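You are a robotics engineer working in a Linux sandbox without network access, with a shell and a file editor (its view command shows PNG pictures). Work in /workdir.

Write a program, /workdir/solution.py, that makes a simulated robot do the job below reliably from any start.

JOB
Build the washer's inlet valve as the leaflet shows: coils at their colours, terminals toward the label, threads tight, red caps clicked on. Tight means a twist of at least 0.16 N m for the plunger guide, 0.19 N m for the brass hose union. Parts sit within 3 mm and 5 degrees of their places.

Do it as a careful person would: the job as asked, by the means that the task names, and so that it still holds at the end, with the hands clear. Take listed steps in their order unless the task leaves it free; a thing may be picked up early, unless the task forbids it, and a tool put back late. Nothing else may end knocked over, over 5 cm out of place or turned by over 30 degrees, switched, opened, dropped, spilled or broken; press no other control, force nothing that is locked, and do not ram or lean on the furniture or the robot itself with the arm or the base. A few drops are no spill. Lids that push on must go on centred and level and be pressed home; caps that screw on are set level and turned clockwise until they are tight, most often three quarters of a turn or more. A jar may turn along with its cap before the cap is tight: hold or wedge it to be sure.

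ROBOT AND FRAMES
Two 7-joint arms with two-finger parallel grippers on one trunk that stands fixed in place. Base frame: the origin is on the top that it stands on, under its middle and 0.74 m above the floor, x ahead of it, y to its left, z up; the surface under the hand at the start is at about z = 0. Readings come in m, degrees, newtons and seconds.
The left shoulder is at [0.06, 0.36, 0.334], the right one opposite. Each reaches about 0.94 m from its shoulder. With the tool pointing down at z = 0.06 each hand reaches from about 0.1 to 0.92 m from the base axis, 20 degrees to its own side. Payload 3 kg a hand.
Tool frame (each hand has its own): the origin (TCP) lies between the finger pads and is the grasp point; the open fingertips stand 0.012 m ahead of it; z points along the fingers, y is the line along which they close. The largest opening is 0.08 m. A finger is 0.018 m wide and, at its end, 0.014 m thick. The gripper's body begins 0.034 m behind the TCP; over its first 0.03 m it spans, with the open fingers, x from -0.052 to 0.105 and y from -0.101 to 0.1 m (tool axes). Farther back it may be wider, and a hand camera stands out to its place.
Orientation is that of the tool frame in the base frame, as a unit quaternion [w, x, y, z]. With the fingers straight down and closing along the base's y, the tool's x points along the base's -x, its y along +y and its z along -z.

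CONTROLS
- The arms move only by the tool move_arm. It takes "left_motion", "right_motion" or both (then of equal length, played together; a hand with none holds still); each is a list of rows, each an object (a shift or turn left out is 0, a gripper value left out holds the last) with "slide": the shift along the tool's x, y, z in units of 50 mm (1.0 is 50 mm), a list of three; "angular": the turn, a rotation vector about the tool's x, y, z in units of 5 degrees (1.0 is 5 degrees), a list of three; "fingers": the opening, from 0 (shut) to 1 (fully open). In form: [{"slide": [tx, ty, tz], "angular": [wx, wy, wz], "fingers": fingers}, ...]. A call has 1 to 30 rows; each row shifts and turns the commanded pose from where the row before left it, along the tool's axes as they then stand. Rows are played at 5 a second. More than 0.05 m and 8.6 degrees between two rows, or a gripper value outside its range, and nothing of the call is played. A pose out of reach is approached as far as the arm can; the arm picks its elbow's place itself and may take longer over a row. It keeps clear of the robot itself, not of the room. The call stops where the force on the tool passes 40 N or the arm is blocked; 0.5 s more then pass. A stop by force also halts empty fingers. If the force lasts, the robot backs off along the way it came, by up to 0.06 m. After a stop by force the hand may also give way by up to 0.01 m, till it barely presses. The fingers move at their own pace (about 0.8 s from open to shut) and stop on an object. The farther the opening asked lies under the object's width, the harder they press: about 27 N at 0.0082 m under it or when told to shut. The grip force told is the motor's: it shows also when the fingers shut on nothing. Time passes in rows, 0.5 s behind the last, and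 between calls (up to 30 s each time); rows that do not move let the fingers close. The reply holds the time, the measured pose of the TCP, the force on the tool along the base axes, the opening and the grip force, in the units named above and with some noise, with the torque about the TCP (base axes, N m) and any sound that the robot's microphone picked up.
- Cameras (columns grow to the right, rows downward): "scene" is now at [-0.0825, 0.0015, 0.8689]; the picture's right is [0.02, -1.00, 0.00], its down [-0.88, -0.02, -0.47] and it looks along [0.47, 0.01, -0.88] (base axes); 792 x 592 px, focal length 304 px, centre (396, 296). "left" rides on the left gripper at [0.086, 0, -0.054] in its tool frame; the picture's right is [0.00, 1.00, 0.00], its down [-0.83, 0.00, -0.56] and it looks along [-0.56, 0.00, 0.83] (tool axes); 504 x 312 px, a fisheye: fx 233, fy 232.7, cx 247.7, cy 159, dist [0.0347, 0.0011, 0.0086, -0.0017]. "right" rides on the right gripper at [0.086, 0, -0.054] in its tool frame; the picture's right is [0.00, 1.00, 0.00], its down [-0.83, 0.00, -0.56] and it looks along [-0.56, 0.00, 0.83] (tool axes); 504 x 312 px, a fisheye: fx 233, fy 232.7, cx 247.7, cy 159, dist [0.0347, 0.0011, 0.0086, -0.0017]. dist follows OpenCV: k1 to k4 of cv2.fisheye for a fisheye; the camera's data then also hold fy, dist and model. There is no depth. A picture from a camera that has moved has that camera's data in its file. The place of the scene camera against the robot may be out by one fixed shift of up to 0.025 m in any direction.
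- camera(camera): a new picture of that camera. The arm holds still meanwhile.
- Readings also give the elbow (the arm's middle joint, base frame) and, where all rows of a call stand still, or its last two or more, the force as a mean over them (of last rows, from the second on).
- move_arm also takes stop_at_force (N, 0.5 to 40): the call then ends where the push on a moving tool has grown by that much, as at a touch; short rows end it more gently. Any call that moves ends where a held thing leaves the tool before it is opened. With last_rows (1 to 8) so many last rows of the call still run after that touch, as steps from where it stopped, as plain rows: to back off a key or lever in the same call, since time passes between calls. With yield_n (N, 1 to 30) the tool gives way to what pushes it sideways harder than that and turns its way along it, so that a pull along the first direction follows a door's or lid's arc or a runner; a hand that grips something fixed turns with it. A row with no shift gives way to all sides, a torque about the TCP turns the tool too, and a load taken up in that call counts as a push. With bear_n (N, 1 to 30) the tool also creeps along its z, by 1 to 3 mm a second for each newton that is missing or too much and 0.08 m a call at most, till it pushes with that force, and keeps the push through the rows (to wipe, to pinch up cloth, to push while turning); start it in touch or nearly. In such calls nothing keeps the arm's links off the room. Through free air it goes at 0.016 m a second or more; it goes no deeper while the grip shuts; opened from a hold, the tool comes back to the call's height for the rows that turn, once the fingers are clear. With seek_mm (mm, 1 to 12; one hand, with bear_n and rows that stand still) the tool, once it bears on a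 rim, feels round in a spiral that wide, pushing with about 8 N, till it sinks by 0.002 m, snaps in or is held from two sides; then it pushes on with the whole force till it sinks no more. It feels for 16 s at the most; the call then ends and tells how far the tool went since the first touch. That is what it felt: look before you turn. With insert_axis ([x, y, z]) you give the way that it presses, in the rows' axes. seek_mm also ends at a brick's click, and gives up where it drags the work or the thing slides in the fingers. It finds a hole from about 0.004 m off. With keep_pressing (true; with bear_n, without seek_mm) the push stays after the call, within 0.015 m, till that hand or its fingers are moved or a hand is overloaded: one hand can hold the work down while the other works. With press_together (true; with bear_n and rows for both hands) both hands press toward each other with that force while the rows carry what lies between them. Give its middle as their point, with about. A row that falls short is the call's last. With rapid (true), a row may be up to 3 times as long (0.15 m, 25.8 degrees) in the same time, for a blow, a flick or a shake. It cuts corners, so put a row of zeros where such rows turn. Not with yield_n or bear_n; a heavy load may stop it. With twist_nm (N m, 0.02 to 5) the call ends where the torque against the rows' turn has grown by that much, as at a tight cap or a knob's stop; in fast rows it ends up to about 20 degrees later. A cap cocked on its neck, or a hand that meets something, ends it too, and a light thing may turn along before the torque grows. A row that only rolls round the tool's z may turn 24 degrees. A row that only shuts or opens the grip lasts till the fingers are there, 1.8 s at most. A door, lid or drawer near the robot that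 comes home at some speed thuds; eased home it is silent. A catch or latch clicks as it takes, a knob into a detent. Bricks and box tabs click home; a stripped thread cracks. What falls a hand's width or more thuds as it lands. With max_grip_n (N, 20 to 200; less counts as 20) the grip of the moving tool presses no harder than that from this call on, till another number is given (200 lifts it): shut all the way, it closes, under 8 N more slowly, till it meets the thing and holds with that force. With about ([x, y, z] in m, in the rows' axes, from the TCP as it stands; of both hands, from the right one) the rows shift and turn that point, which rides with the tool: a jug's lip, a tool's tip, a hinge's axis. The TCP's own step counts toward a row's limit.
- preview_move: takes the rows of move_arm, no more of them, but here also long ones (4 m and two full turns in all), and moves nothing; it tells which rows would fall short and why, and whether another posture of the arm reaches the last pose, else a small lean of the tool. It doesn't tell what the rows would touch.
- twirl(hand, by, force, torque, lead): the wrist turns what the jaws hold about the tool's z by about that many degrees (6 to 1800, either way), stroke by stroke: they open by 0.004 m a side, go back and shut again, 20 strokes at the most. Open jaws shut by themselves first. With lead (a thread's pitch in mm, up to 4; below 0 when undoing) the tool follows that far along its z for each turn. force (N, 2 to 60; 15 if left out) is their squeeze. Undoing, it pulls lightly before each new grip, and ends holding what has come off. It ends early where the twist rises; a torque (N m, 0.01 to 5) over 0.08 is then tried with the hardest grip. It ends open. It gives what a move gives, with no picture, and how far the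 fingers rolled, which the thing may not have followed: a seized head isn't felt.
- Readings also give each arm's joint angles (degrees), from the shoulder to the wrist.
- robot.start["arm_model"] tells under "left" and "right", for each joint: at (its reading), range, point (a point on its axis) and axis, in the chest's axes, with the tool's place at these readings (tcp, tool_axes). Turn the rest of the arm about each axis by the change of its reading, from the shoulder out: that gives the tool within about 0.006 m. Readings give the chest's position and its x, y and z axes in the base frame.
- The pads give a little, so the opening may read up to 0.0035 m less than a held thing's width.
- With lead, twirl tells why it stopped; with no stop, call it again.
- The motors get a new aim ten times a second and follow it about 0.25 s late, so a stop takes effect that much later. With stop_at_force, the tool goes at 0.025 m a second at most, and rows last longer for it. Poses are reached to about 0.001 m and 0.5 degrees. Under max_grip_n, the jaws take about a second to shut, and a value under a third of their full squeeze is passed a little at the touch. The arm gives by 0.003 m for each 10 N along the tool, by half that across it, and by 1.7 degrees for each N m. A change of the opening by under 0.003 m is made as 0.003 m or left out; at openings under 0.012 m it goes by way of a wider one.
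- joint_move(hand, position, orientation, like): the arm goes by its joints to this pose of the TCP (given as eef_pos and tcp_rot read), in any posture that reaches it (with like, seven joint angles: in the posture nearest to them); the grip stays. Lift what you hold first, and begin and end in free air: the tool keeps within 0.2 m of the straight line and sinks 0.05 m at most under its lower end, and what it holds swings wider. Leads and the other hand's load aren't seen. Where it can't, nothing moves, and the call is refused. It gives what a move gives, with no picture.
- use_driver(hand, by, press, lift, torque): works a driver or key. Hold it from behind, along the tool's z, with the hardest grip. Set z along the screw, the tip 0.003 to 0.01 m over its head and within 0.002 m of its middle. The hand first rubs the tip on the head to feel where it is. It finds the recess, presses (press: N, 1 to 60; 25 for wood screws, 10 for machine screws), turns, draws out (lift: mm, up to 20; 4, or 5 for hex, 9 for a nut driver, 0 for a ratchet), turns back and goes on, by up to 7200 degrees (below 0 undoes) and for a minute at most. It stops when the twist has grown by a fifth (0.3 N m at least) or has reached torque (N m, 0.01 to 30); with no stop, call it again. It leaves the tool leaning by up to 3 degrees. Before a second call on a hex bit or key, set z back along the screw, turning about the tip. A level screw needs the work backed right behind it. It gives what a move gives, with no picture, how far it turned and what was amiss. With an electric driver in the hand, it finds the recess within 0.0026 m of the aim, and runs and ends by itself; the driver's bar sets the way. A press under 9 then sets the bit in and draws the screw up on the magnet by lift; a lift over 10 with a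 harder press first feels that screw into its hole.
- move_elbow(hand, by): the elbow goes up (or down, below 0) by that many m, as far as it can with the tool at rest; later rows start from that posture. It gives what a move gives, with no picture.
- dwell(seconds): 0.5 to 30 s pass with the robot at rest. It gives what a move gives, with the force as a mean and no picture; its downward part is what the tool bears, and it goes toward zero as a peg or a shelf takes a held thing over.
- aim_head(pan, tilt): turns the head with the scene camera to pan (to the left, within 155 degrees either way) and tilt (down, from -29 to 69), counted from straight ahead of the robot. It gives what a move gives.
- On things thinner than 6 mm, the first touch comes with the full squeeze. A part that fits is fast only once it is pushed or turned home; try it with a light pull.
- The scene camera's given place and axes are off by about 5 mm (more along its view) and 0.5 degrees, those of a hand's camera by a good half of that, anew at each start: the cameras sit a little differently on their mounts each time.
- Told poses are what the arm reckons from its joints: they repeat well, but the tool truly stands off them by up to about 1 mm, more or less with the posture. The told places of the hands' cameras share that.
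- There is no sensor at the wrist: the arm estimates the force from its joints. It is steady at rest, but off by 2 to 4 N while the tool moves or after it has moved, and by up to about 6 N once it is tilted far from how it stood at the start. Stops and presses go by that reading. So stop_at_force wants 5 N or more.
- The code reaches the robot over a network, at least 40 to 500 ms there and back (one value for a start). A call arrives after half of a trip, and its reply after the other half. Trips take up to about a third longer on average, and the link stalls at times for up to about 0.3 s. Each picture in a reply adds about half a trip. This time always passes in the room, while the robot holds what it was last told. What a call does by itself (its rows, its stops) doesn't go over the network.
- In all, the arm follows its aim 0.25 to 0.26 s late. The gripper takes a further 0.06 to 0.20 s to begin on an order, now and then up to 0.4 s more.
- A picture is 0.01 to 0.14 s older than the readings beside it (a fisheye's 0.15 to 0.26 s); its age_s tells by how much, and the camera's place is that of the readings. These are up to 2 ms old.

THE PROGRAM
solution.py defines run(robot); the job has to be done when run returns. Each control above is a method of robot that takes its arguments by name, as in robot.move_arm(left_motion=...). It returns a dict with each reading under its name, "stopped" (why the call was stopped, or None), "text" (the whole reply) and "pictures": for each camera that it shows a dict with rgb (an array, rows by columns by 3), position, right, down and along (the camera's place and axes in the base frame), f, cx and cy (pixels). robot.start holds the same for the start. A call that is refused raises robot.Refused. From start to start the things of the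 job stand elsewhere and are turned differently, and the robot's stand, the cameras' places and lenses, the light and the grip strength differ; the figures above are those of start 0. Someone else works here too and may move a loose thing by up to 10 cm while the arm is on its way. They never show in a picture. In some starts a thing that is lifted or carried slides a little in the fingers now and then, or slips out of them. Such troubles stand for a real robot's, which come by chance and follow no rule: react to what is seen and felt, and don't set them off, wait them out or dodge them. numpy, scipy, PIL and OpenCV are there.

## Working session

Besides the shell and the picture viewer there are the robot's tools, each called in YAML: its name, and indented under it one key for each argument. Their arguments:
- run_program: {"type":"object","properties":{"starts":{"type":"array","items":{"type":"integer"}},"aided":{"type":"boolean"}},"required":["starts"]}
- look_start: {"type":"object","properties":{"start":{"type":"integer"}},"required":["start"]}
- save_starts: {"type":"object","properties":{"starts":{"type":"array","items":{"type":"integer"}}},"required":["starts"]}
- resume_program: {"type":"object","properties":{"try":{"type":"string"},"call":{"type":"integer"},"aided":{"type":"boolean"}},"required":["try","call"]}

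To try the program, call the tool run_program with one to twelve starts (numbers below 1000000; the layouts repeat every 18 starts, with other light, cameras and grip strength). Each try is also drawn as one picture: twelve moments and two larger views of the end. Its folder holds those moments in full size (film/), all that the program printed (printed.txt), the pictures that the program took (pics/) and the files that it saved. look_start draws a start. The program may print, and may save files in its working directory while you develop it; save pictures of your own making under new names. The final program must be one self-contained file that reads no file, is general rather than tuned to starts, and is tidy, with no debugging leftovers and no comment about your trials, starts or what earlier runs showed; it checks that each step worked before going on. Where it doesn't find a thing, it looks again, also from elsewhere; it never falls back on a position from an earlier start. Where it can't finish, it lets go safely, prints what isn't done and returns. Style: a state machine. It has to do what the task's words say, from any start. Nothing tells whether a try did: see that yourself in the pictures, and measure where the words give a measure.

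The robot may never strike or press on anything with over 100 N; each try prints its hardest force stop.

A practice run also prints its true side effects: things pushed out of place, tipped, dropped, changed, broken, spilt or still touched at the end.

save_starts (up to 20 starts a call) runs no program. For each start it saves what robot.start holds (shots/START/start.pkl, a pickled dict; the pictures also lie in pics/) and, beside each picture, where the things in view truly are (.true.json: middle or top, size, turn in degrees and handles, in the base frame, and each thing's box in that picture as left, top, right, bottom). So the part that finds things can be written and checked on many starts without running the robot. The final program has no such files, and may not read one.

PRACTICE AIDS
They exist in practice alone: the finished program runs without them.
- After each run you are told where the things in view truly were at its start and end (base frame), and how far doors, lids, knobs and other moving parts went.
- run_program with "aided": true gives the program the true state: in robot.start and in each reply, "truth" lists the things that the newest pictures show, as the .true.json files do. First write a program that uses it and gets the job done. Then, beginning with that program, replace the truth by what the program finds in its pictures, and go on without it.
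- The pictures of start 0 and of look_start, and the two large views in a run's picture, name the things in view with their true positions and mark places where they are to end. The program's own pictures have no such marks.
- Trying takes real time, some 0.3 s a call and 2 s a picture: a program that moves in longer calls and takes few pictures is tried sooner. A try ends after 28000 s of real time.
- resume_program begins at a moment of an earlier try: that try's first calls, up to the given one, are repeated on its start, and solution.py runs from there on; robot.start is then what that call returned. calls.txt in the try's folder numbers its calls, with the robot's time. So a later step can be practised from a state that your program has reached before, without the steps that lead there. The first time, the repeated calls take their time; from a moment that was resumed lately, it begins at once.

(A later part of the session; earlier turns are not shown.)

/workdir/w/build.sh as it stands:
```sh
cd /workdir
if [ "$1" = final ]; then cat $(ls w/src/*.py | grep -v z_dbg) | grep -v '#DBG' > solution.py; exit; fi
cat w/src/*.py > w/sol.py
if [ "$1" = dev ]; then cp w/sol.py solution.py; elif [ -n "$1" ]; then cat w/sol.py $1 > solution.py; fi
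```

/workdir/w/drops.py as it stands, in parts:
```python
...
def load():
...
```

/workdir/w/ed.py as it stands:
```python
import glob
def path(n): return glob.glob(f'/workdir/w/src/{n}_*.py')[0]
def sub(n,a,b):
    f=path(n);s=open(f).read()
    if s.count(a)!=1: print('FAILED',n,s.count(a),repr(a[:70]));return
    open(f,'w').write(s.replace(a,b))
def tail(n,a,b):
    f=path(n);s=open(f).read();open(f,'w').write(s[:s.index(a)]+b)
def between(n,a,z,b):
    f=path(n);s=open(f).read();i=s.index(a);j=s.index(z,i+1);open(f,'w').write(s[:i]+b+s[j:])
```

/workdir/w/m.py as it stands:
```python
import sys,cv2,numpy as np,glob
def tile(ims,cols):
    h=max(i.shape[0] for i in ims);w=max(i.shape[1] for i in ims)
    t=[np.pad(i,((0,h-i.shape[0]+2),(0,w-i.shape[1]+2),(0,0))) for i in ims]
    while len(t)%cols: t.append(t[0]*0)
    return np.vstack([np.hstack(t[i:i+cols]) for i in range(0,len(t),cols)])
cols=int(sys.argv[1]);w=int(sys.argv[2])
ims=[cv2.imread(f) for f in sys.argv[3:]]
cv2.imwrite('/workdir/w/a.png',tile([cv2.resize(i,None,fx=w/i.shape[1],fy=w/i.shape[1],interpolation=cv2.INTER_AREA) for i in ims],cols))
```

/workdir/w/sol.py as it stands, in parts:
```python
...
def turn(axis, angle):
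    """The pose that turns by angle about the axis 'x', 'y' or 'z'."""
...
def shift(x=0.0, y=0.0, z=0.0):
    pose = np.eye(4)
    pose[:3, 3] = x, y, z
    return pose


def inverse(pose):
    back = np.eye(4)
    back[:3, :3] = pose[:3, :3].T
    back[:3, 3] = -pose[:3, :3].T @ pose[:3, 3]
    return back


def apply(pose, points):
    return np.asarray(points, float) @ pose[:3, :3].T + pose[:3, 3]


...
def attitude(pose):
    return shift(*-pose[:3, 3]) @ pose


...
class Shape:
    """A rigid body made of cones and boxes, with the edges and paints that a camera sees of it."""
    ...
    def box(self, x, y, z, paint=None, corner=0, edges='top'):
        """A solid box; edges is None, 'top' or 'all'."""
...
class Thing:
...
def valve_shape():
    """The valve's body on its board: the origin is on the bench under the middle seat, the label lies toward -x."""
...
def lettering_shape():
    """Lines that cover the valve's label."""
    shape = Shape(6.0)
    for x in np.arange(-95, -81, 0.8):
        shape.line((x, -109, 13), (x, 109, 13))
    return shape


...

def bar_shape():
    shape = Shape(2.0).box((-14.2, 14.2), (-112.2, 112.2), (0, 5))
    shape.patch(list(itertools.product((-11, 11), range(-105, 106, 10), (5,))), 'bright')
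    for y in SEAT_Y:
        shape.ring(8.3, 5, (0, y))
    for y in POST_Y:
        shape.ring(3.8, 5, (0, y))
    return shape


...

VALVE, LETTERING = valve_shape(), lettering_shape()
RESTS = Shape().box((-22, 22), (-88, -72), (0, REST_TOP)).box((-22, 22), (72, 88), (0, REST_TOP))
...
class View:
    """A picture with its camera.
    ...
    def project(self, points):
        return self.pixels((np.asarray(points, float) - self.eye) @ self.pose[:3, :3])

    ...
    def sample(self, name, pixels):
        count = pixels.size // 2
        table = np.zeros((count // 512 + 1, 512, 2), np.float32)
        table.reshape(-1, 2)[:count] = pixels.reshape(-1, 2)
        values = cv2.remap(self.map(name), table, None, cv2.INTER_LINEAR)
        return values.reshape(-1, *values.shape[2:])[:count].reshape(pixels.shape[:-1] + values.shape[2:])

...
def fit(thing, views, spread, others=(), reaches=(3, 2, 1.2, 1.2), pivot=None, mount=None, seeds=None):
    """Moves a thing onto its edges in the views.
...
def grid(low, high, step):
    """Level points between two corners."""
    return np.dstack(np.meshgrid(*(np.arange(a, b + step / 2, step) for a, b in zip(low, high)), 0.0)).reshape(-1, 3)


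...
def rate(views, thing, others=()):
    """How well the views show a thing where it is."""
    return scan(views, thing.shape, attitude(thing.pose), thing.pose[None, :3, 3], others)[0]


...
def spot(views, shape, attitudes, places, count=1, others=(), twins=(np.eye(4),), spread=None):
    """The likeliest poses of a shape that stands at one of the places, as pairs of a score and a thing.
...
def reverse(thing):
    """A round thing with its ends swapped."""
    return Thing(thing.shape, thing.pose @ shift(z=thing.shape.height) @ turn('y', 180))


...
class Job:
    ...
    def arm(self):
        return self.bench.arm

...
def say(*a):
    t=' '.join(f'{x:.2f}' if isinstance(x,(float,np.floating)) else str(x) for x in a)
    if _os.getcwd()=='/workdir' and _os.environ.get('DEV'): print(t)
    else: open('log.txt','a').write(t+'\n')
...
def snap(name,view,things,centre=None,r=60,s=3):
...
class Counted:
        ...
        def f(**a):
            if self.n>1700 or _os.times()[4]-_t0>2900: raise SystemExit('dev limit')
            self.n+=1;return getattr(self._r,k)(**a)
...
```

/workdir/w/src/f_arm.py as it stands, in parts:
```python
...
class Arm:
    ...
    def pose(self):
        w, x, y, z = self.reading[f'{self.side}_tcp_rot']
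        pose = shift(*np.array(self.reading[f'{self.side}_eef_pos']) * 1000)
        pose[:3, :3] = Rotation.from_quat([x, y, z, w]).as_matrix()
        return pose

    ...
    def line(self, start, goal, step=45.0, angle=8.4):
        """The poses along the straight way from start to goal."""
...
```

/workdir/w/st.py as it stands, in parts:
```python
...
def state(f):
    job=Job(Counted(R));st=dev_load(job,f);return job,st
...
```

```bash
cd /workdir; ls runs/056_start70 | tr '\n' ' ' | head -c 3000; echo; grep -n '^==\|^!!\|search\|confirm' runs/056_start70/log.txt | sed -n 10,40p | cut -c1-260; ls runs/056_start70/pics | wc -l
```

```text
calls.txt dbg_001_grasp.jpg dbg_002_hand.jpg dbg_003_hand.jpg dbg_004_grasp.jpg dbg_005_hand.jpg dbg_006_hand.jpg dbg_007_hover.jpg dbg_008_check.jpg dbg_009_grasp.jpg dbg_010_hand.jpg dbg_011_confirm.jpg dbg_012_confirm.jpg dbg_013_confirm.jpg dbg_014_grasp.jpg dbg_015_hand.jpg dbg_016_hand.jpg dbg_017_hover.jpg dbg_018_check.jpg dbg_019_grasp.jpg dbg_020_hand.jpg dbg_021_hand.jpg dbg_022_hover.jpg dbg_023_check.jpg dbg_024_grasp.jpg dbg_025_hand.jpg dbg_026_hand.jpg dbg_027_hover.jpg dbg_028_check.jpg dbg_029_grasp.jpg dbg_030_hand.jpg dbg_031_hand.jpg dbg_032_hover.jpg dbg_033_check.jpg dbg_034_grasp.jpg dbg_035_hand.jpg dbg_036_hand.jpg dbg_037_hover.jpg dbg_038_check.jpg dbg_039_grasp.jpg dbg_040_hand.jpg dbg_041_hand.jpg dbg_042_hover.jpg dbg_043_hand.jpg dbg_044_check.jpg dbg_045_check.jpg dbg_046_check.jpg dbg_047_grasp.jpg dbg_048_hand.jpg dbg_049_hand.jpg dbg_050_hover.jpg dbg_051_check.jpg dbg_052_check.jpg dbg_053_grasp.jpg dbg_054_hand.jpg dbg_055_hand.jpg dbg_056_hover.jpg dbg_057_check.jpg dbg_058_check.jpg dbg_059_grasp.jpg dbg_060_hand.jpg dbg_061_confirm.jpg dbg_062_confirm.jpg dbg_063_confirm.jpg dbg_064_grasp.jpg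 dbg_065_hand.jpg dbg_066_hand.jpg dbg_067_hover.jpg dbg_068_check.jpg dbg_069_grasp.jpg dbg_070_hand.jpg dbg_071_hand.jpg dbg_072_hover.jpg dbg_073_hand.jpg dbg_074_check.jpg dbg_075_grasp.jpg dbg_076_hand.jpg dbg_077_hand.jpg dbg_078_hover.jpg dbg_079_check.jpg dbg_080_grasp.jpg dbg_081_hand.jpg dbg_082_hand.jpg dbg_083_hover.jpg dbg_084_check.jpg dbg_085_grasp.jpg dbg_086_hand.jpg dbg_087_hand.jpg dbg_088_hover.jpg dbg_089_check.jpg dbg_090_grasp.jpg dbg_091_hand.jpg dbg_092_hand.jpg dbg_093_hover.jpg dbg_094_check.jpg dbg_095_grasp.jpg dbg_096_hand.jpg dbg_097_hand.jpg dbg_098_hover.jpg dbg_099_check.jpg dbg_100_check.jpg dbg_101_grasp.jpg dbg_102_hand.jpg dbg_103_hand.jpg dbg_104_hover.jpg dbg_105_check.jpg dbg_106_grasp.jpg dbg_107_hand.jpg dbg_108_hand.jpg dbg_109_hover.jpg dbg_110_hand.jpg dbg_111_check.jpg dbg_112_check.jpg film film.png ground.npz log.txt pics printed.txt solution.py st_103.pkl st_105.pkl st_127.pkl st_149.pkl st_171.pkl st_194.pkl st_216.pkl st_238.pkl st_267.pkl st_313.pkl st_330.pkl st_354.pkl st_401.pkl st_418.pkl st_441.pkl st_487.pkl st_50.pkl st_504.pkl st_518.pkl st_538.pkl st_561.pkl st_585.pkl st_608.pkl st_630.pkl st_654.pkl st_678.pkl st_69.pkl st_705.pkl st_727.pkl st_751.pkl st_821.pkl st_838.pkl st_91.pkl 
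77:== [194] plunger t381 right cost 68 at [ 282.4 -309.3    4. ] lean 0>0 yaw 45>45 tilt 32>32 aside 0 to [ 365.1 -499.3   51. ] q3 -1.10
86:== [216] plunger t415 right cost 87 at [ 232.4 -311.5    4. ] lean 0>0 yaw 0>-0 tilt 40>40 aside 0 to [ 365.1 -557.3   51. ] q3 0.10
96:== [238] plunger guide t448 right cost 20 at [ 211.2 -694.8    4. ] lean 0>0 yaw -45>-45 tilt 8>8 aside 0 to [ 365.2 -441.3   49. ] q3 -6.90
115:== [330] plunger guide t690 right cost 7 at [ 274.5 -714.4    4. ] lean 0>0 yaw -90>-90 tilt -0>-0 aside 0 to [ 365.1 -499.3   49. ] q3 -6.30
131:== [418] plunger guide t922 right cost 10 at [ 148.5 -674.9    4. ] lean 0>0 yaw 75>75 tilt -0>-0 aside 0 to [ 365.1 -557.3   49. ] q3 -44.90
149:== [504] yellow coil t1148 right cost 8 at [ 284.3 -785.6    4. ] lean 0>0 yaw 67>90 tilt -0>-0 aside 0 to [ 365.1 -499.3   63. ] q3 -130.30
155:!! INSERT: the part slipped out of the fingers
158:search yellow coil [ 351.8 -548.6  150.7] 0.31@[ 289. -597.   25.]/0 0.18@[ 293. -605.   25.]/1 0.14@[ 285. -609.   25.]/0 0.05@[ 326. -493.   54.]/91 0.02@[ 274. -575.   36.]/91
159:   confirm 0.43@[ 288.7 -596.3   25.4]/0 0.43@[ 288.7 -596.3   25.4]/0 0.08@[ 288.5 -593.1   36.3]/90 0.24@[ 287.5 -598.2   27.6]/10 0.24@[ 287.5 -598.2   27.6]/10
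160:== [538] green coil t1236 right cost 9 at [ 139.  -740.4    4. ] lean 0>0 yaw 86>90 tilt -0>-0 aside 0 to [ 365.1 -557.3   63. ] q3 -84.80
169:== [561] blue coil t1275 right cost 32 at [ 211.9 -762.     4. ] lean 0>0 yaw 84>90 tilt -0>-0 aside 0 to [ 365.2 -441.3   63. ] q3 -95.00
180:== [585] yellow coil t1315 right cost 42 at [ 286.9 -602.6   12.4] lean 0>0 yaw -17>90 tilt -0>-0 aside 0 to [ 365.1 -499.3   63. ] q3 -101.00
189:== [608] clamp bar t1352 right cost 7 at [ 436.9 -719.5    0. ] lean 0>0 yaw 75>90 tilt -0>-0 aside 0 to [ 365.1 -499.3   89. ] q3 -101.20
198:== [630] red cap t1385 right cost 26 at [ 329.5 -794.7    4. ] lean 0>0 yaw -15>-15 tilt 8>8 aside 0 to [ 365.2 -397.3   94. ] q3 -104.20
208:== [654] red cap t1423 right cost 8 at [ 340.2 -734.8    4. ] lean 0>0 yaw -15>-15 tilt -0>-0 aside 0 to [ 365.1 -601.3   94. ] q3 -100.70
218:== [678] flow limiter t1460 right cost 83 at [ 354.3 -239.5    4. ] lean 0>0 yaw 0>-0 tilt 8>8 aside 0 to [ 303.1 -499.3   36. ] q3 -93.30
228:== [705] strainer t1500 right cost 62 at [ 401.5 -303.5    4. ] lean 0>0 yaw -75>-45 tilt 12>12 aside 0 to [ 303.1 -499.3   55. ] q3 -84.90
237:== [727] hose union t1532 right cost 41 at [ 406.3 -237.     4. ] lean 0>0 yaw -45>-45 tilt 12>12 aside 0 to [ 303.1 -499.3   46. ] q3 -97.40
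278
```

```bash
cd /workdir; python3 w/m.py 3 520 runs/056_start70/dbg_061_confirm.jpg runs/056_start70/dbg_062_confirm.jpg runs/056_start70/dbg_063_confirm.jpg runs/056_start70/dbg_079_check.jpg runs/056_start70/dbg_075_grasp.jpg runs/056_start70/dbg_064_grasp.jpg; ls runs/056_start70/pics | sed -n 150,215p | grep png | tr '\n' ' '; grep -n camera runs/056_start70/calls.txt | awk -F: '$1>500 && $1<612' | cut -c1-100
```

```text
467_right.png 472_right.png 476_right.png 479_right.png 482_right.png 491_right.png 557_right.png 562_right.png 566_right.png 569_right.png 575_right.png 579_right.png 582_right.png 586_right.png 589_right.png 592_right.png 598_right.png 602_right.png 605_right.png 608_right.png 616_right.png 621_right.png 625_right.png 628_right.png 631_right.png 635_right.png 641_right.png 646_right.png 650_right.png 653_right.png 656_right.png 664_right.png 669_right.png 504:504 1148.3 s camera
509:509 1154.8 s camera
513:513 1159.7 s camera
516:516 1162.8 s camera
522:522 1175.5 s camera
525:525 1181.0 s camera
528:528 1186.9 s camera
532:532 1225.2 s camera
535:535 1232.5 s camera
538:538 1236.5 s camera
543:543 1244.8 s camera
547:547 1249.7 s camera
550:550 1252.9 s camera
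553:553 1257.9 s camera
561:561 1275.5 s camera
566:566 1281.8 s camera
570:570 1286.7 s camera
573:573 1289.9 s camera
576:576 1295.5 s camera
580:580 1301.6 s camera
585:585 1315.1 s camera
590:590 1321.9 s camera
594:594 1326.7 s camera
597:597 1329.8 s camera
600:600 1335.0 s camera
608:608 1352.2 s camera
```

View /workdir/w/a.png

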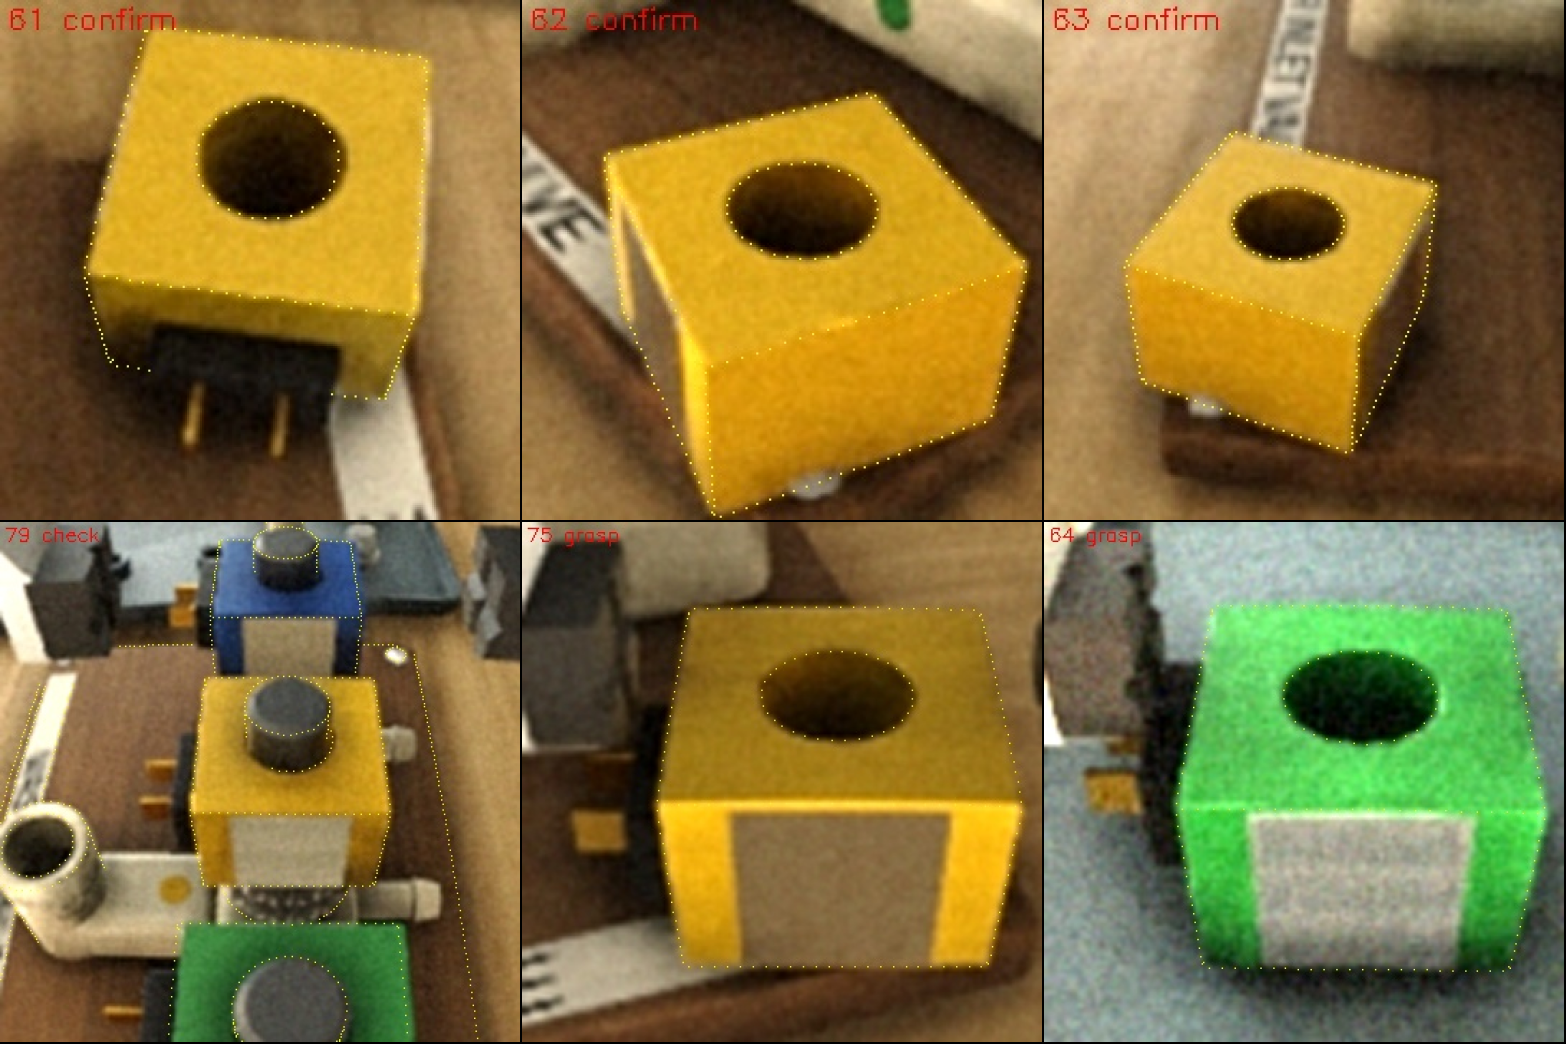

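```bash
cd /workdir; cat w/st.py; cat w/t51.py | head -30; cat w/mock.py | head -60; ls runs/056_start70/pics/594* runs/056_start70/pics/59*; grep -n "yellow coil\|green coil" -A8 runs/056_start70/log.txt | sed -n 1,60p | cut -c1-200
```

```text
import os,sys,glob,re,time;os.environ['DEV']='1';os.chdir('/workdir')
exec(open('/workdir/w/sol.py').read())
class R: start={};Refused=Exception
def state(f):
    job=Job(Counted(R));st=dev_load(job,f);return job,st
def relief_png(rel,name='w/a.png',marks=()):
    g=rel.grids[0].astype(float)/10
    im=cv2.applyColorMap(np.clip(np.sqrt(g/270)*255,0,255).astype(np.uint8),cv2.COLORMAP_VIRIDIS)
    for p in marks: cv2.circle(im,(int(p[1]-Relief.ORIGIN[1]),int(p[0]-Relief.ORIGIN[0])),2,(0,0,255),-1)
    im=im[::-1,::-1][:, 350:1750].copy()
    if name: cv2.imwrite(name,im)
    return im
exec(open('/workdir/w/st.py').read())
job,st=state(sys.argv[1]);b=job.bench;arm=b.able()[0]
while job.steps:
    p=job.plan=job.next_plan();k=p.part.kind;put=p.target@p.grip
    print(k.name,f'{p.cost:.0f}',p.place is not None,'yaw',arm.split(p.take)[0].round(),arm.split(put)[0].round(),'tilt',np.degrees(np.arcsin(put[2,0])).round(),'room',b.relief(p.part).room(put,k.width+6),'strain %.2f %.2f'%(arm.strain(put),arm.strain(shift(z=40)@put)))
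    b.loose.remove(p.part)
    if k is UNION:
        for g,w,a in((job.seat(p.place,k.rest)@grip_pose(k,0),k.width,80),(job.seat(p.place,k.home)@tool_pose((0,0,k.shape.height-31)),NUT,30)):
            s=b.stroke(arm,g,w+8,a);print(' stroke',arm.split(s)[0].round(),s[2,3],''.join(str(b.relief().room(g@turn('z',r),w+8)) for r in range(0,360,10)),arm.posture(s)[0])
    job.tick_off()
exec(open('/workdir/w/st.py').read())
import faulthandler;faulthandler.dump_traceback_later(1000)
import pickle
S=pickle.load(open('shots/4/start.pkl','rb'))
class Fake:
    class Refused(Exception): pass
    def __init__(s): s.start=S;s.r=dict(S);s.r['stopped']=None;s.r['heard']='snap'
    def pose(s,h):
        w,x,y,z=s.r[h+'_tcp_rot'];p=shift(*np.array(s.r[h+'_eef_pos'])*1000);p[:3,:3]=Rotation.from_quat([x,y,z,w]).as_matrix();return p
    def move_arm(s,**k):
        s.r=dict(s.r);s.r['stopped']='the torque grew' if 'twist_nm' in k else None
        for h in('left','right'):
            for row in k.get(h+'_motion',[]):
                assert length(row.get('slide',[0]))<=1.001 and length(row.get('angular',[0]))<=(1.72 if length(row.get('angular',[0,0])[:2])>1e-3 else 4.8),row
                p=s.pose(h)@nudge([*np.array(row.get('slide',[0,0,0]))*50,*np.array(row.get('angular',[0,0,0]))*5])
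                s.r[h+'_eef_pos']=p[:3,3]/1000;x,y,z,w=Rotation.from_matrix(p[:3,:3]).as_quat();s.r[h+'_tcp_rot']=[w,x,y,z]
                if 'fingers' in row:
                    o=row['fingers']*80;W=J.plan.width if J.plan else 0;s.r[h+'_gripper_width']=max(o,W)/1000;s.r[h+'_grasp_force']=20*(o<W)
        return s.r
    def preview_move(s,**k): return {'every row is in reach':1,'text':''}
    def dwell(s,**k): return s.r
    def joint_move(s,**k): return s.r
    def camera(s,camera):
        p=dict(S['pictures'][camera]);T=s.pose(camera);p['position']=apply(T,LENS)/1000
        for k,v in(('right',[0,1,0]),('down',[-.83,0,-.56]),('along',[-.56,0,.83])): p[k]=T[:3,:3]@v
        return {'pictures':{camera:p}}
F=Fake();J=Job(Counted(F));dev_load(J,sys.argv[1])
for a in J.bench.arms:
    a.reading=F.r
    if a.mount is None: a.mount=np.eye(4);a.valve=J.bench.valve.pose
J.__dict__.update(leads=[],mirages=[],tries=0,resume=State.CHOOSE)
dev_save=lambda *a:None;snap=lambda *a,**k:None;dev_resume=lambda j,s:State.CHOOSE
_spot,_stray=spot,find_stray;TRUE={}
def spot(views,shape,att,places,count=1,others=(),twins=(np.eye(4),),spread=None):
    _spot(views,shape,att[:2],places[::9],1,others,twins,spread);return [(0.9,Thing(shape,shift(*places.mean(0))@att[0]))]
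def find_stray(views,kind,att,places,others,count=1):
    _spot(views,FALLEN[kind][0],att[:2],places[::9],1,others,spread=(2,2,2,5,5,8));return [(0.9,Thing(FALLEN[kind][0],TRUE[kind]))]
rate_edges=lambda *a:0.9;fit=lambda *a,**k:None;fit_height=lambda *a:None;is_gone=lambda *a:False
_sd=Job.set_down
def sd(self):
    s=_sd(self);p=self.plan.part;TRUE[p.kind]=p.pose if lean(p.pose)>40 else shift(*p.pose[:2,3])@turn('z',heading(p.pose[:,1])-90);return s
Job.set_down=sd
drops=dict(x.split(':') for x in sys.argv[2:]);_carry=Job.carry
def carry(self,t):
    k=self.plan.part.kind
    if k.name in drops:
        x,y,tilt,yaw=eval(drops.pop(k.name));p=np.array([x,y,0.]);p[2]=Relief(0,[J.bench.valve,*J.bench.trays]).height(p)
        TRUE[k]=shift(*p)@turn('z',yaw)@min(lies(k),key=lambda q:abs(lean(q)-tilt));raise Dropped('mock')
    _carry(self,t)
Job.carry=carry
_say=say;t0=time.time()
say=lambda *a:_say(f'{time.time()-t0:.0f}s',*a) if a[0].startswith(('==','!!')) and (a[0].startswith('!!') or 'lean 0>0' not in a[4]) else None
J.run()
runs/056_start70/pics/592_right.json
runs/056_start70/pics/592_right.png
runs/056_start70/pics/598_right.json
runs/056_start70/pics/598_right.png
14:   yellow coil 0.73@284,-786 0.11@418,-229
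15:   green coil 0.34@139,-740 0.10@128,-737
16-   red cap 0.68@340,-735 0.47@329,-795 0.13@341,-798 0.08@353,-734
17-   flow limiter 0.78@354,-239 0.06@369,-234 0.05@342,-245 0.02@311,-791
18-   strainer 0.67@402,-303 0.58@256,-244 0.57@300,-241 0.54@208,-247
19-   hose union 0.46@406,-237 0.17@283,-780 0.13@395,-239 0.12@302,-787
20-survey ['blue', 'yellow', 'green'] [] 100.00
21-== [50] clamp bar t100 right cost 169 at [ 476.8 -505.4   14. ] lean 0>0 yaw 78>75 tilt -0>-0 aside 14 to [ 437.  -719.3    0. ] q3 -12.30
22-   locate [(0.93, array([0.3, 0.4, 0. , 0. , 0. , 0. ]))] []
23-   grasp 0.92 refit [-0.1 -0.1  0.3  0.   0.   0. ] off [13.  -0.2  0.3 -0.2 -0.  -0.1]
--
149:== [504] yellow coil t1148 right cost 8 at [ 284.3 -785.6    4. ] lean 0>0 yaw 67>90 tilt -0>-0 aside 0 to [ 365.1 -499.3   63. ] q3 -130.30
150-   locate [(0.77, array([-0.4,  1.1,  0. ,  0. ,  0. , -0.1]))] []
151-   grasp 0.51 refit [ 0.1 -0.4  0.8  0.   0.  -0.1] off [ 0.2 -0.9  0.  -0.4  0.2 -0.1]
152-   width 35.10 36 29.30
153-   in hand 0.86 0.49 [ 0.1  0.1 -0.3  0.  -0.1  0. ] 35.10 30.10
154-   STOP move_arm ['right_motion'] stopped in row 13 (right hand): the held thing left the tool; the commanded pose is now the measured one [-0.9, -3.1, -0.7]
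155-!! INSERT: the part slipped out of the fingers
156-[518] rss 441 cpu 142
157-[518] rss 441 cpu 142
158:search yellow coil [ 351.8 -548.6  150.7] 0.31@[ 289. -597.   25.]/0 0.18@[ 293. -605.   25.]/1 0.14@[ 285. -609.   25.]/0 0.05@[ 326. -493.   54.]/91 0.02@[ 274. -575.   36.]/91
159-   confirm 0.43@[ 288.7 -596.3   25.4]/0 0.43@[ 288.7 -596.3   25.4]/0 0.08@[ 288.5 -593.1   36.3]/90 0.24@[ 287.5 -598.2   27.6]/10 0.24@[ 287.5 -598.2   27.6]/10
160:== [538] green coil t1236 right cost 9 at [ 139.  -740.4    4. ] lean 0>0 yaw 86>90 tilt -0>-0 aside 0 to [ 365.1 -557.3   63. ] q3 -84.80
161-   locate [(0.73, array([-0.3,  1.5,  0. ,  0. ,  0. , -8.5]))] []
162-   grasp 0.44 refit [ 0.3 -0.4  0.7  0.   0.  -0.4] off [ 0.1 -1.   0.   0.1  0.2 -0.5]
163-   width 35.10 36 29.50
164-   in hand 0.76 0.49 [ 0.1 -0.1  0.1  0.  -0.7 -0.1] 35.10 29.20
165-   in hand 0.76 0.40 [-0.1 -0.1 -0.1  0.   0.4 -0. ] 35.10 29.90
166-   valve [ 0.5 -0.1 -0.1  0.   0.   0. ]
167-   touch 0.54 [0.2 0.4] [-1.2, -3.0, 1.7] True 
168-   check 0.67 0.44 [ 0.4 -0.1  0.8  0.   0.  -0.2]
--
180:== [585] yellow coil t1315 right cost 42 at [ 286.9 -602.6   12.4] lean 0>0 yaw -17>90 tilt -0>-0 aside 0 to [ 365.1 -499.3   63. ] q3 -101.00
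181-   locate [(0.83, array([-0. ,  0.2,  0. ,  0. ,  0. , -0. ]))] []
182-   grasp 0.43 refit [ 0.  -0.2  0.5  0.   0.  -0.3] off [-0.3  0.   0.1 -0.4  0.1  0.2]
183-   width 35.10 36 29.00
184-   in hand 0.82 0.58 [ 0.3  0.5 -0.1 -0.   0.7 -0. ] 35.10 28.90
185-   in hand 0.78 0.45 [ 0.3 -0.5 -0.2  0.  -0.5  0.1] 35.10 28.70
186-   valve [ 0.2 -0.5 -0.1  0.   0.  -0.1]
187-   touch 0.82 [0.1 0.5] [-1.0, -2.1, 2.2] True 
188-   check 0.70 0.43 [ 0.5  0.1  1.   0.   0.  -0.1]ls: cannot access 'runs/056_start70/pics/594*': No such file or directory
```

```bash
cd /workdir; ls runs/056_start70/pics | grep png | sed 's/_right.png//' | awk '$1>495 && $1<610' | tr '\n' ' '; cat runs/056_start70/pics/592_right.json; cat > w/t52.py <<'E'
exec(open('/workdir/w/st.py').read())
import json
R_='runs/056_start70/'
job,st=state(R_+'st_585.pkl');b=job.bench;arm=b.arms[0]
def view(n):
    p=json.load(open(R_+f'pics/{n}_right.json'));p['rgb']=cv2.imread(R_+f'pics/{n}_right.png')[...,::-1].copy();return View(p,arm.mount,arm.white)
_,_=0,0
j2,_=state(R_+'st_504.pkl')
def part(j,name): return [p for p in j.bench.loose if p.kind.name==name][0]
rows=[]
for ns,p in (((507,511),part(j2,'yellow coil')),((541,545),part(j2,'green coil')),((562,566),part(j2,'blue coil')),((589,592),part(job,'yellow coil'))):
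    try: vs=[view(n) for n in ns]
    except Exception as e: print(e);continue
    t=spot(vs,p.shape.bare,[turn('z',a)@attitude(p.pose) for a in (-8,0,8)],p.pose[:3,3]+grid((-5,-5),(5,5),1),1)[0][1]
    fit(t,vs,[1,1,.7,0,0,2],(),(2,1.5,1.2))
    row=[]
    for v in vs:
        s=np.sign(apply(inverse(t.pose),v.eye)[1])
        for y in (5,11):
            X,Z=np.meshgrid(np.arange(-38,-10,.1),np.arange(32,-4,-.1))
            im=v.sample('rgb',v.project(apply(t.pose,np.dstack([X,0*X+s*y,Z]))))
            im=np.clip(255*(im/np.percentile(im,99))**0.6,0,255).astype(np.uint8)[...,::-1].copy()
            for z in range(0,27,2): cv2.line(im,(0,int((32-z)*10)),(12+15*(z%10==0),int((32-z)*10)),(0,0,255),1)
            for x in (-35,-30,-25,-20): cv2.line(im,(int((x+38)*10),0),(int((x+38)*10),15),(0,0,255),1)
            row.append(im)
    rows.append(np.hstack(row))
cv2.imwrite('w/a.png',np.vstack(rows))
E
python3 w/t52.py
```

```text
557 562 566 569 575 579 582 586 589 592 598 602 605 608 {"position": [0.3011, -0.7125, 0.1322], "right": [-0.9941, -0.109, -0.0038], "down": [-0.0671, 0.584, 0.8089], "along": [-0.086, 0.8043, -0.5879], "f": 233.0, "cx": 247.7, "cy": 159.0, "fy": 232.7, "dist": [0.0347, 0.0011, 0.0086, -0.0017], "model": "fisheye", "age_s": 0.22}[Errno 2] No such file or directory: 'runs/056_start70/pics/507_right.json'
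[Errno 2] No such file or directory: 'runs/056_start70/pics/541_right.json'
```

```bash
cd /workdir/runs/056_start70/pics; for n in $(ls | grep json | sed 's/_right.json//' | awk '$1>440 && $1<610'); do echo $n $(python3 -c "import json;print(json.load(open('${n}_right.json'))['position'])"); done | tr '\n' ';'
```

```text
467 [0.3348, -0.5797, 0.1911];472 [0.1272, -0.758, 0.1477];476 [0.127, -0.7578, 0.0966];479 [0.127, -0.7577, 0.121];482 [0.3435, -0.6388, 0.2139];491 [0.3443, -0.6364, 0.2001];557 [0.3622, -0.6435, 0.1906];562 [0.2504, -0.8645, 0.1372];566 [0.2501, -0.8633, 0.0934];569 [0.2501, -0.8628, 0.117];575 [0.3527, -0.4466, 0.213];579 [0.2502, -0.5478, 0.213];582 [0.3791, -0.6461, 0.2127];586 [0.2965, -0.5415, 0.1304];589 [0.2339, -0.6647, 0.1058];592 [0.3011, -0.7125, 0.1322];598 [0.1329, -0.8261, 0.1388];602 [0.1205, -0.8219, 0.094];605 [0.1203, -0.8219, 0.1176];608 [0.3652, -0.6416, 0.2018];
```

```bash
cd /workdir; sed -i 's/for ns,p in .*/for ns,p in (((562,566),part(j2,"yellow coil")),((598,602),part(j2,"green coil")),((621,625),part(j2,"blue coil")),((646,650),part(job,"yellow coil"))):/' w/t52.py; python3 w/t52.py
```

```text
(no output)
```

View /workdir/w/a.png

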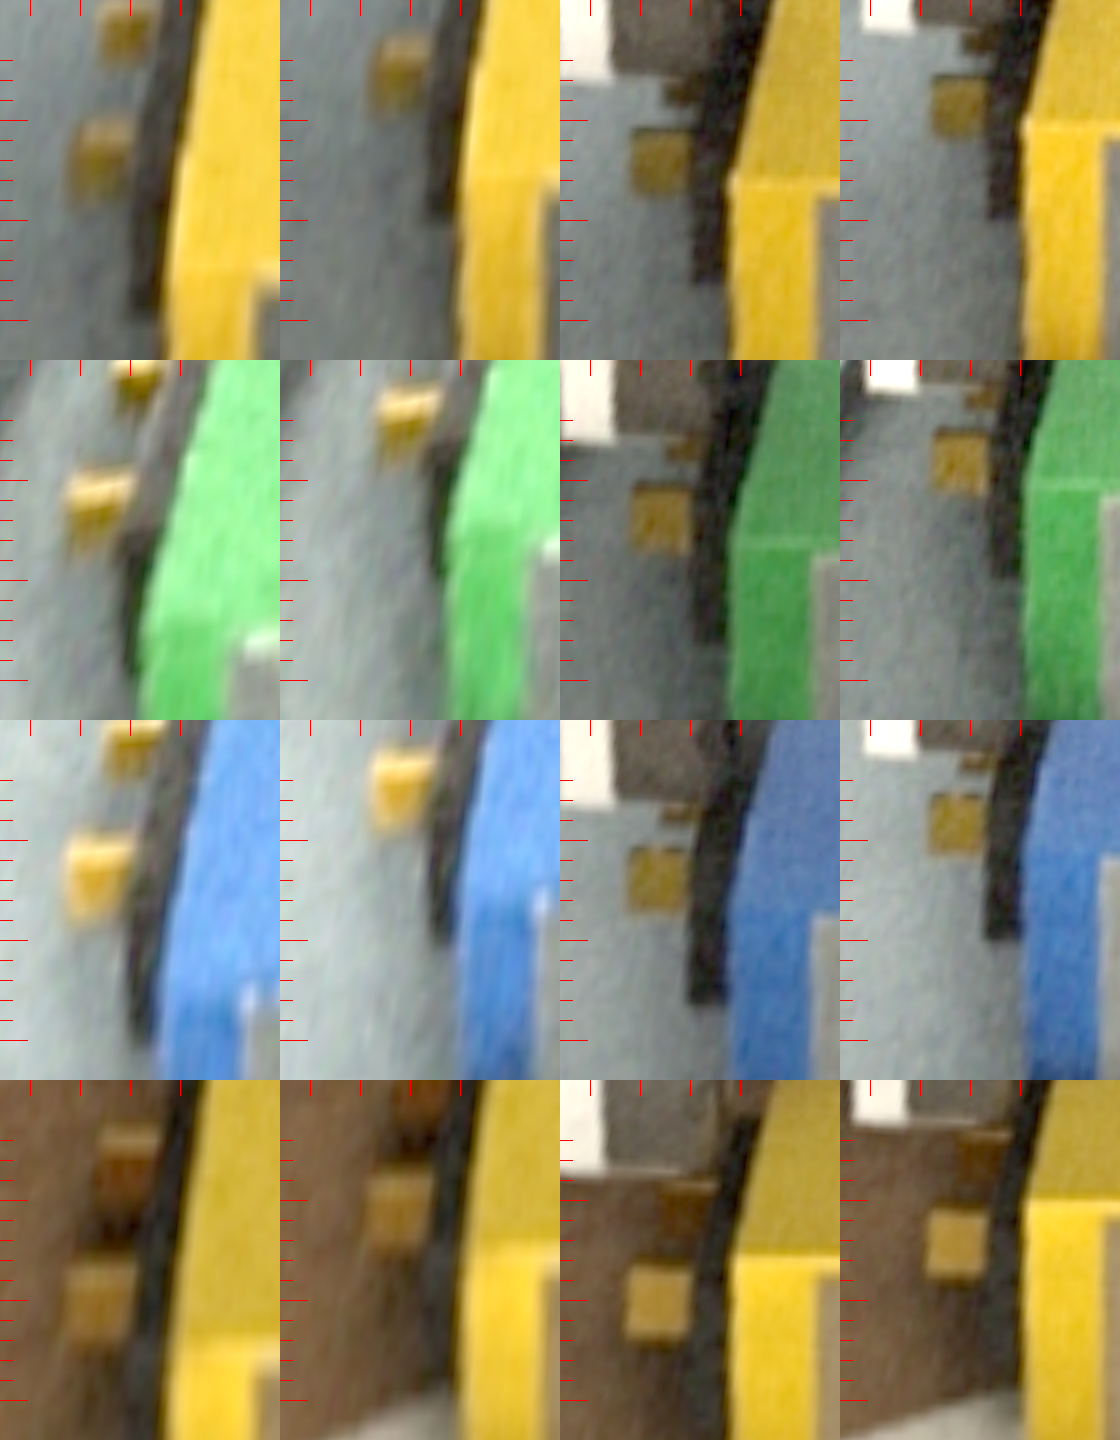

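```bash
cd /workdir/w; cp -r src src_056; python3 - <<'E'
from ed import *
sub('c','''def bar_shape():''','''def terminals_shape():
    """A coil's terminals in detail. They sit nearer its top than its foot, which else look the same."""
    shape = Shape(1.0).box((-23.3, -18), (-11, 11), (10, 22), 'dark', edges='all')
    for y in (-5, 5):
        shape.box((-30, -23), (y - 0.5, y + 0.5), (13, 19), edges='all')
    return shape.box((-17.5, 18), (-18, 18), (0, 26), edges=None)


def bar_shape():''')
sub('c','VALVE, LETTERING = valve_shape(), lettering_shape()','VALVE, LETTERING, TERMINALS = valve_shape(), lettering_shape(), terminals_shape()')
sub('g','''    """A round thing with its ends swapped."""
    return Thing(thing.shape, thing.pose @ shift(z=thing.shape.height) @ turn('y', 180))
''','''    """A thing with its ends swapped."""
    return Thing(thing.shape, thing.pose @ shift(z=thing.shape.height) @ turn('x', 180))


def orient_coil(views, coil, others):
    """The coil or its reverse, whichever its terminals show it to be."""
    same, swapped = (rate(views, Thing(TERMINALS, guess.pose), others) for guess in (coil, reverse(coil)))
    say('   terminals', same, swapped)  #DBG
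    return reverse(coil) if swapped > same * (1 + 0.2 * coil.pose[2, 2]) else coil
''')
E
bash build.sh; cd ..; cat > w/t53.py <<'E'
exec(open('/workdir/w/st.py').read())
import json
R_='runs/056_start70/'
job,st=state(R_+'st_585.pkl');b=job.bench;arm=b.arms[0]
def view(n):
    p=json.load(open(R_+f'pics/{n}_right.json'));p['rgb']=cv2.imread(R_+f'pics/{n}_right.png')[...,::-1].copy();return View(p,arm.mount,arm.white)
j2,_=state(R_+'st_504.pkl')
def part(j,name): return [p for p in j.bench.loose if p.kind.name==name][0]
for ns,p in (((562,566),part(j2,"yellow coil")),((598,602),part(j2,"green coil")),((621,625),part(j2,"blue coil")),((646,650),part(job,"yellow coil")),((586,589,592),part(job,"yellow coil"))):
    vs=[view(n) for n in ns]
    t=spot(vs,p.shape.bare,[turn('z',a)@attitude(p.pose) for a in (-8,0,8)],p.pose[:3,3]+grid((-5,-5),(5,5),1),1)[0][1]
    fit(t,vs,[1,1,.7,0,0,2],(),(2,1.5,1.2))
    for v in [[v] for v in vs]+[vs]:
        print(ns,len(v),*[f'{f(v,Thing(TERMINALS,g.pose)):.2f}' for f in (rate,rate_edges) for g in (t,reverse(t))])
E
python3 w/t53.py; grep -l "search.*coil" runs/*/log.txt | tr '\n' ' '
```

```text
(562, 566) 1 0.28 0.03 0.38 0.05
(562, 566) 1 0.28 0.00 0.32 0.00
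(562, 566) 2 0.28 0.01 0.34 0.02
(598, 602) 1 0.14 0.00 0.18 0.00
(598, 602) 1 0.26 0.00 0.28 0.00
(598, 602) 2 0.22 0.00 0.25 0.00
(621, 625) 1 0.33 0.00 0.37 0.01
(621, 625) 1 0.23 0.00 0.25 0.00
(621, 625) 2 0.26 0.00 0.29 0.00
(646, 650) 1 0.14 0.06 0.19 0.09
(646, 650) 1 0.06 0.08 0.07 0.11
(646, 650) 2 0.09 0.07 0.11 0.11
(586, 589, 592) 1 0.18 0.37 0.21 0.41
(586, 589, 592) 1 0.00 0.00 0.10 0.00
(586, 589, 592) 1 0.00 0.00 0.00 0.00
(586, 589, 592) 3 0.07 0.37 0.13 0.41
runs/043_start26/log.txt runs/046_start9/log.txt runs/052_start37/log.txt runs/052_start39/log.txt runs/054_start52/log.txt runs/056_start64/log.txt runs/056_start70/log.txt 
```

```bash
cd /workdir; cat >> w/t53.py <<'E'
os.chdir('/tmp');os.system('rm -f /tmp/dbg_*')
os.chdir('/workdir');vs=[view(n) for n in (586,589,592,646,650)];os.chdir('/tmp')
for v in (vs[0],vs[3],vs[4]):
    for g in (t,reverse(t)): snap('x',v,[Thing(TERMINALS,g.pose)],apply(t.pose,(-22,0,13)),35,7)
E
python3 w/t53.py >/dev/null; python3 w/m.py 2 480 /tmp/dbg_*.jpg; grep -h "search.*coil" -A1 runs/{043_start26,046_start9,052_start37,052_start39,054_start52,056_start64}/log.txt | cut -c1-200 | head -20
```

```text
search blue coil [ 283.2 -164.3   95.7] 0.53@[ 253. -179.   18.]/0 0.32@[ 266. -179.   18.]/1 0.14@[ 228. -174.   29.]/92 0.13@[ 291. -179.   29.]/92 0.09@[ 259. -168.   17.]/1
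   confirm 0.68@[ 252.6 -179.2   17.8]/0 0.68@[ 252.6 -179.2   17.8]/0 0.19@[ 254.2 -179.2   29.6]/91
--
search green coil [ 173.8 -112.9   48.2] 0.59@[ 166. -172.   18.]/0 0.33@[ 179. -172.   18.]/0 0.31@[ 141. -166.   30.]/90 0.12@[ 204. -168.   30.]/92 0.12@[ 152. -161.   28.]/91
   confirm 0.64@[ 164.6 -171.8   20.1]/6 0.62@[ 164.8 -171.4   19.6]/6 0.18@[ 167.5 -175.    21.5]/88
--
search blue coil [ 307.1 -178.4   77.9] 0.21@[ 291. -147.   18.]/4 0.21@[ 304. -146.   18.]/3 0.12@[ 331. -142.   24.]/96 0.12@[ 294. -135.   15.]/1 0.10@[ 266. -148.   18.]/94
   confirm 0.19@[ 290.1 -144.2   13.2]/3 0.19@[ 290.  -146.9   15.3]/1 0.10@[ 290.4 -144.    19.2]/87
--
search blue coil [ 325.3 -158.4    0. ] 0.29@[ 291. -144.   17.]/4 0.18@[ 302. -144.   15.]/5 0.16@[ 295. -133.   17.]/5 0.12@[ 297. -155.   13.]/6 0.00@[ 364. -101.  124.]/91
   confirm 0.33@[ 290.7 -143.4   18.9]/9 0.22@[ 290.7 -143.3   14.9]/3 0.15@[ 291.1 -143.8   19.4]/88
--
search blue coil [223.9   1.8  16.6] 0.53@[225.   5.  14.]/0 0.33@[238.   5.  14.]/0 0.28@[232.  -2.  14.]/0 0.12@[266.   4.  25.]/92 0.11@[249.   5.  15.]/5
   confirm 0.52@[225.    4.4  14. ]/1 0.53@[225.    4.4  14. ]/1 0.14@[227.3   4.3  26.4]/92
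--
search yellow coil [ 345.4 -308.5   17.5] 0.67@[ 336. -259.   17.]/1 0.32@[ 348. -264.   18.]/1 0.27@[ 339. -268.   18.]/2 0.14@[ 346. -252.   17.]/2 0.08@[ 374. -279.   29.]/94
   confirm 0.45@[ 335.8 -259.1   17.7]/1 0.45@[ 335.8 -259.1   17.7]/1 0.12@[ 338.4 -259.8   29.3]/91 0.56@[ 335.4 -258.5   18.9]/5 0.56@[ 335.4 -258.5   18.9]/5
--
search yellow coil [ 408.1 -350.9    4. ] 0.59@[ 336. -294.   18.]/1 0.37@[ 349. -297.   18.]/1 0.14@[ 346. -308.   24.]/92 0.07@[ 317. -289.   27.]/91 0.02@[ 342. -329.   29.]/94
   confirm 0.67@[ 336.1 -295.    18. ]/0 0.67@[ 336.1 -295.    18. ]/0 0.08@[ 336.9 -290.5   21.6]/90 0.60@[ 336.1 -295.    18. ]/1 0.60@[ 336.1 -295.    18. ]/1
```

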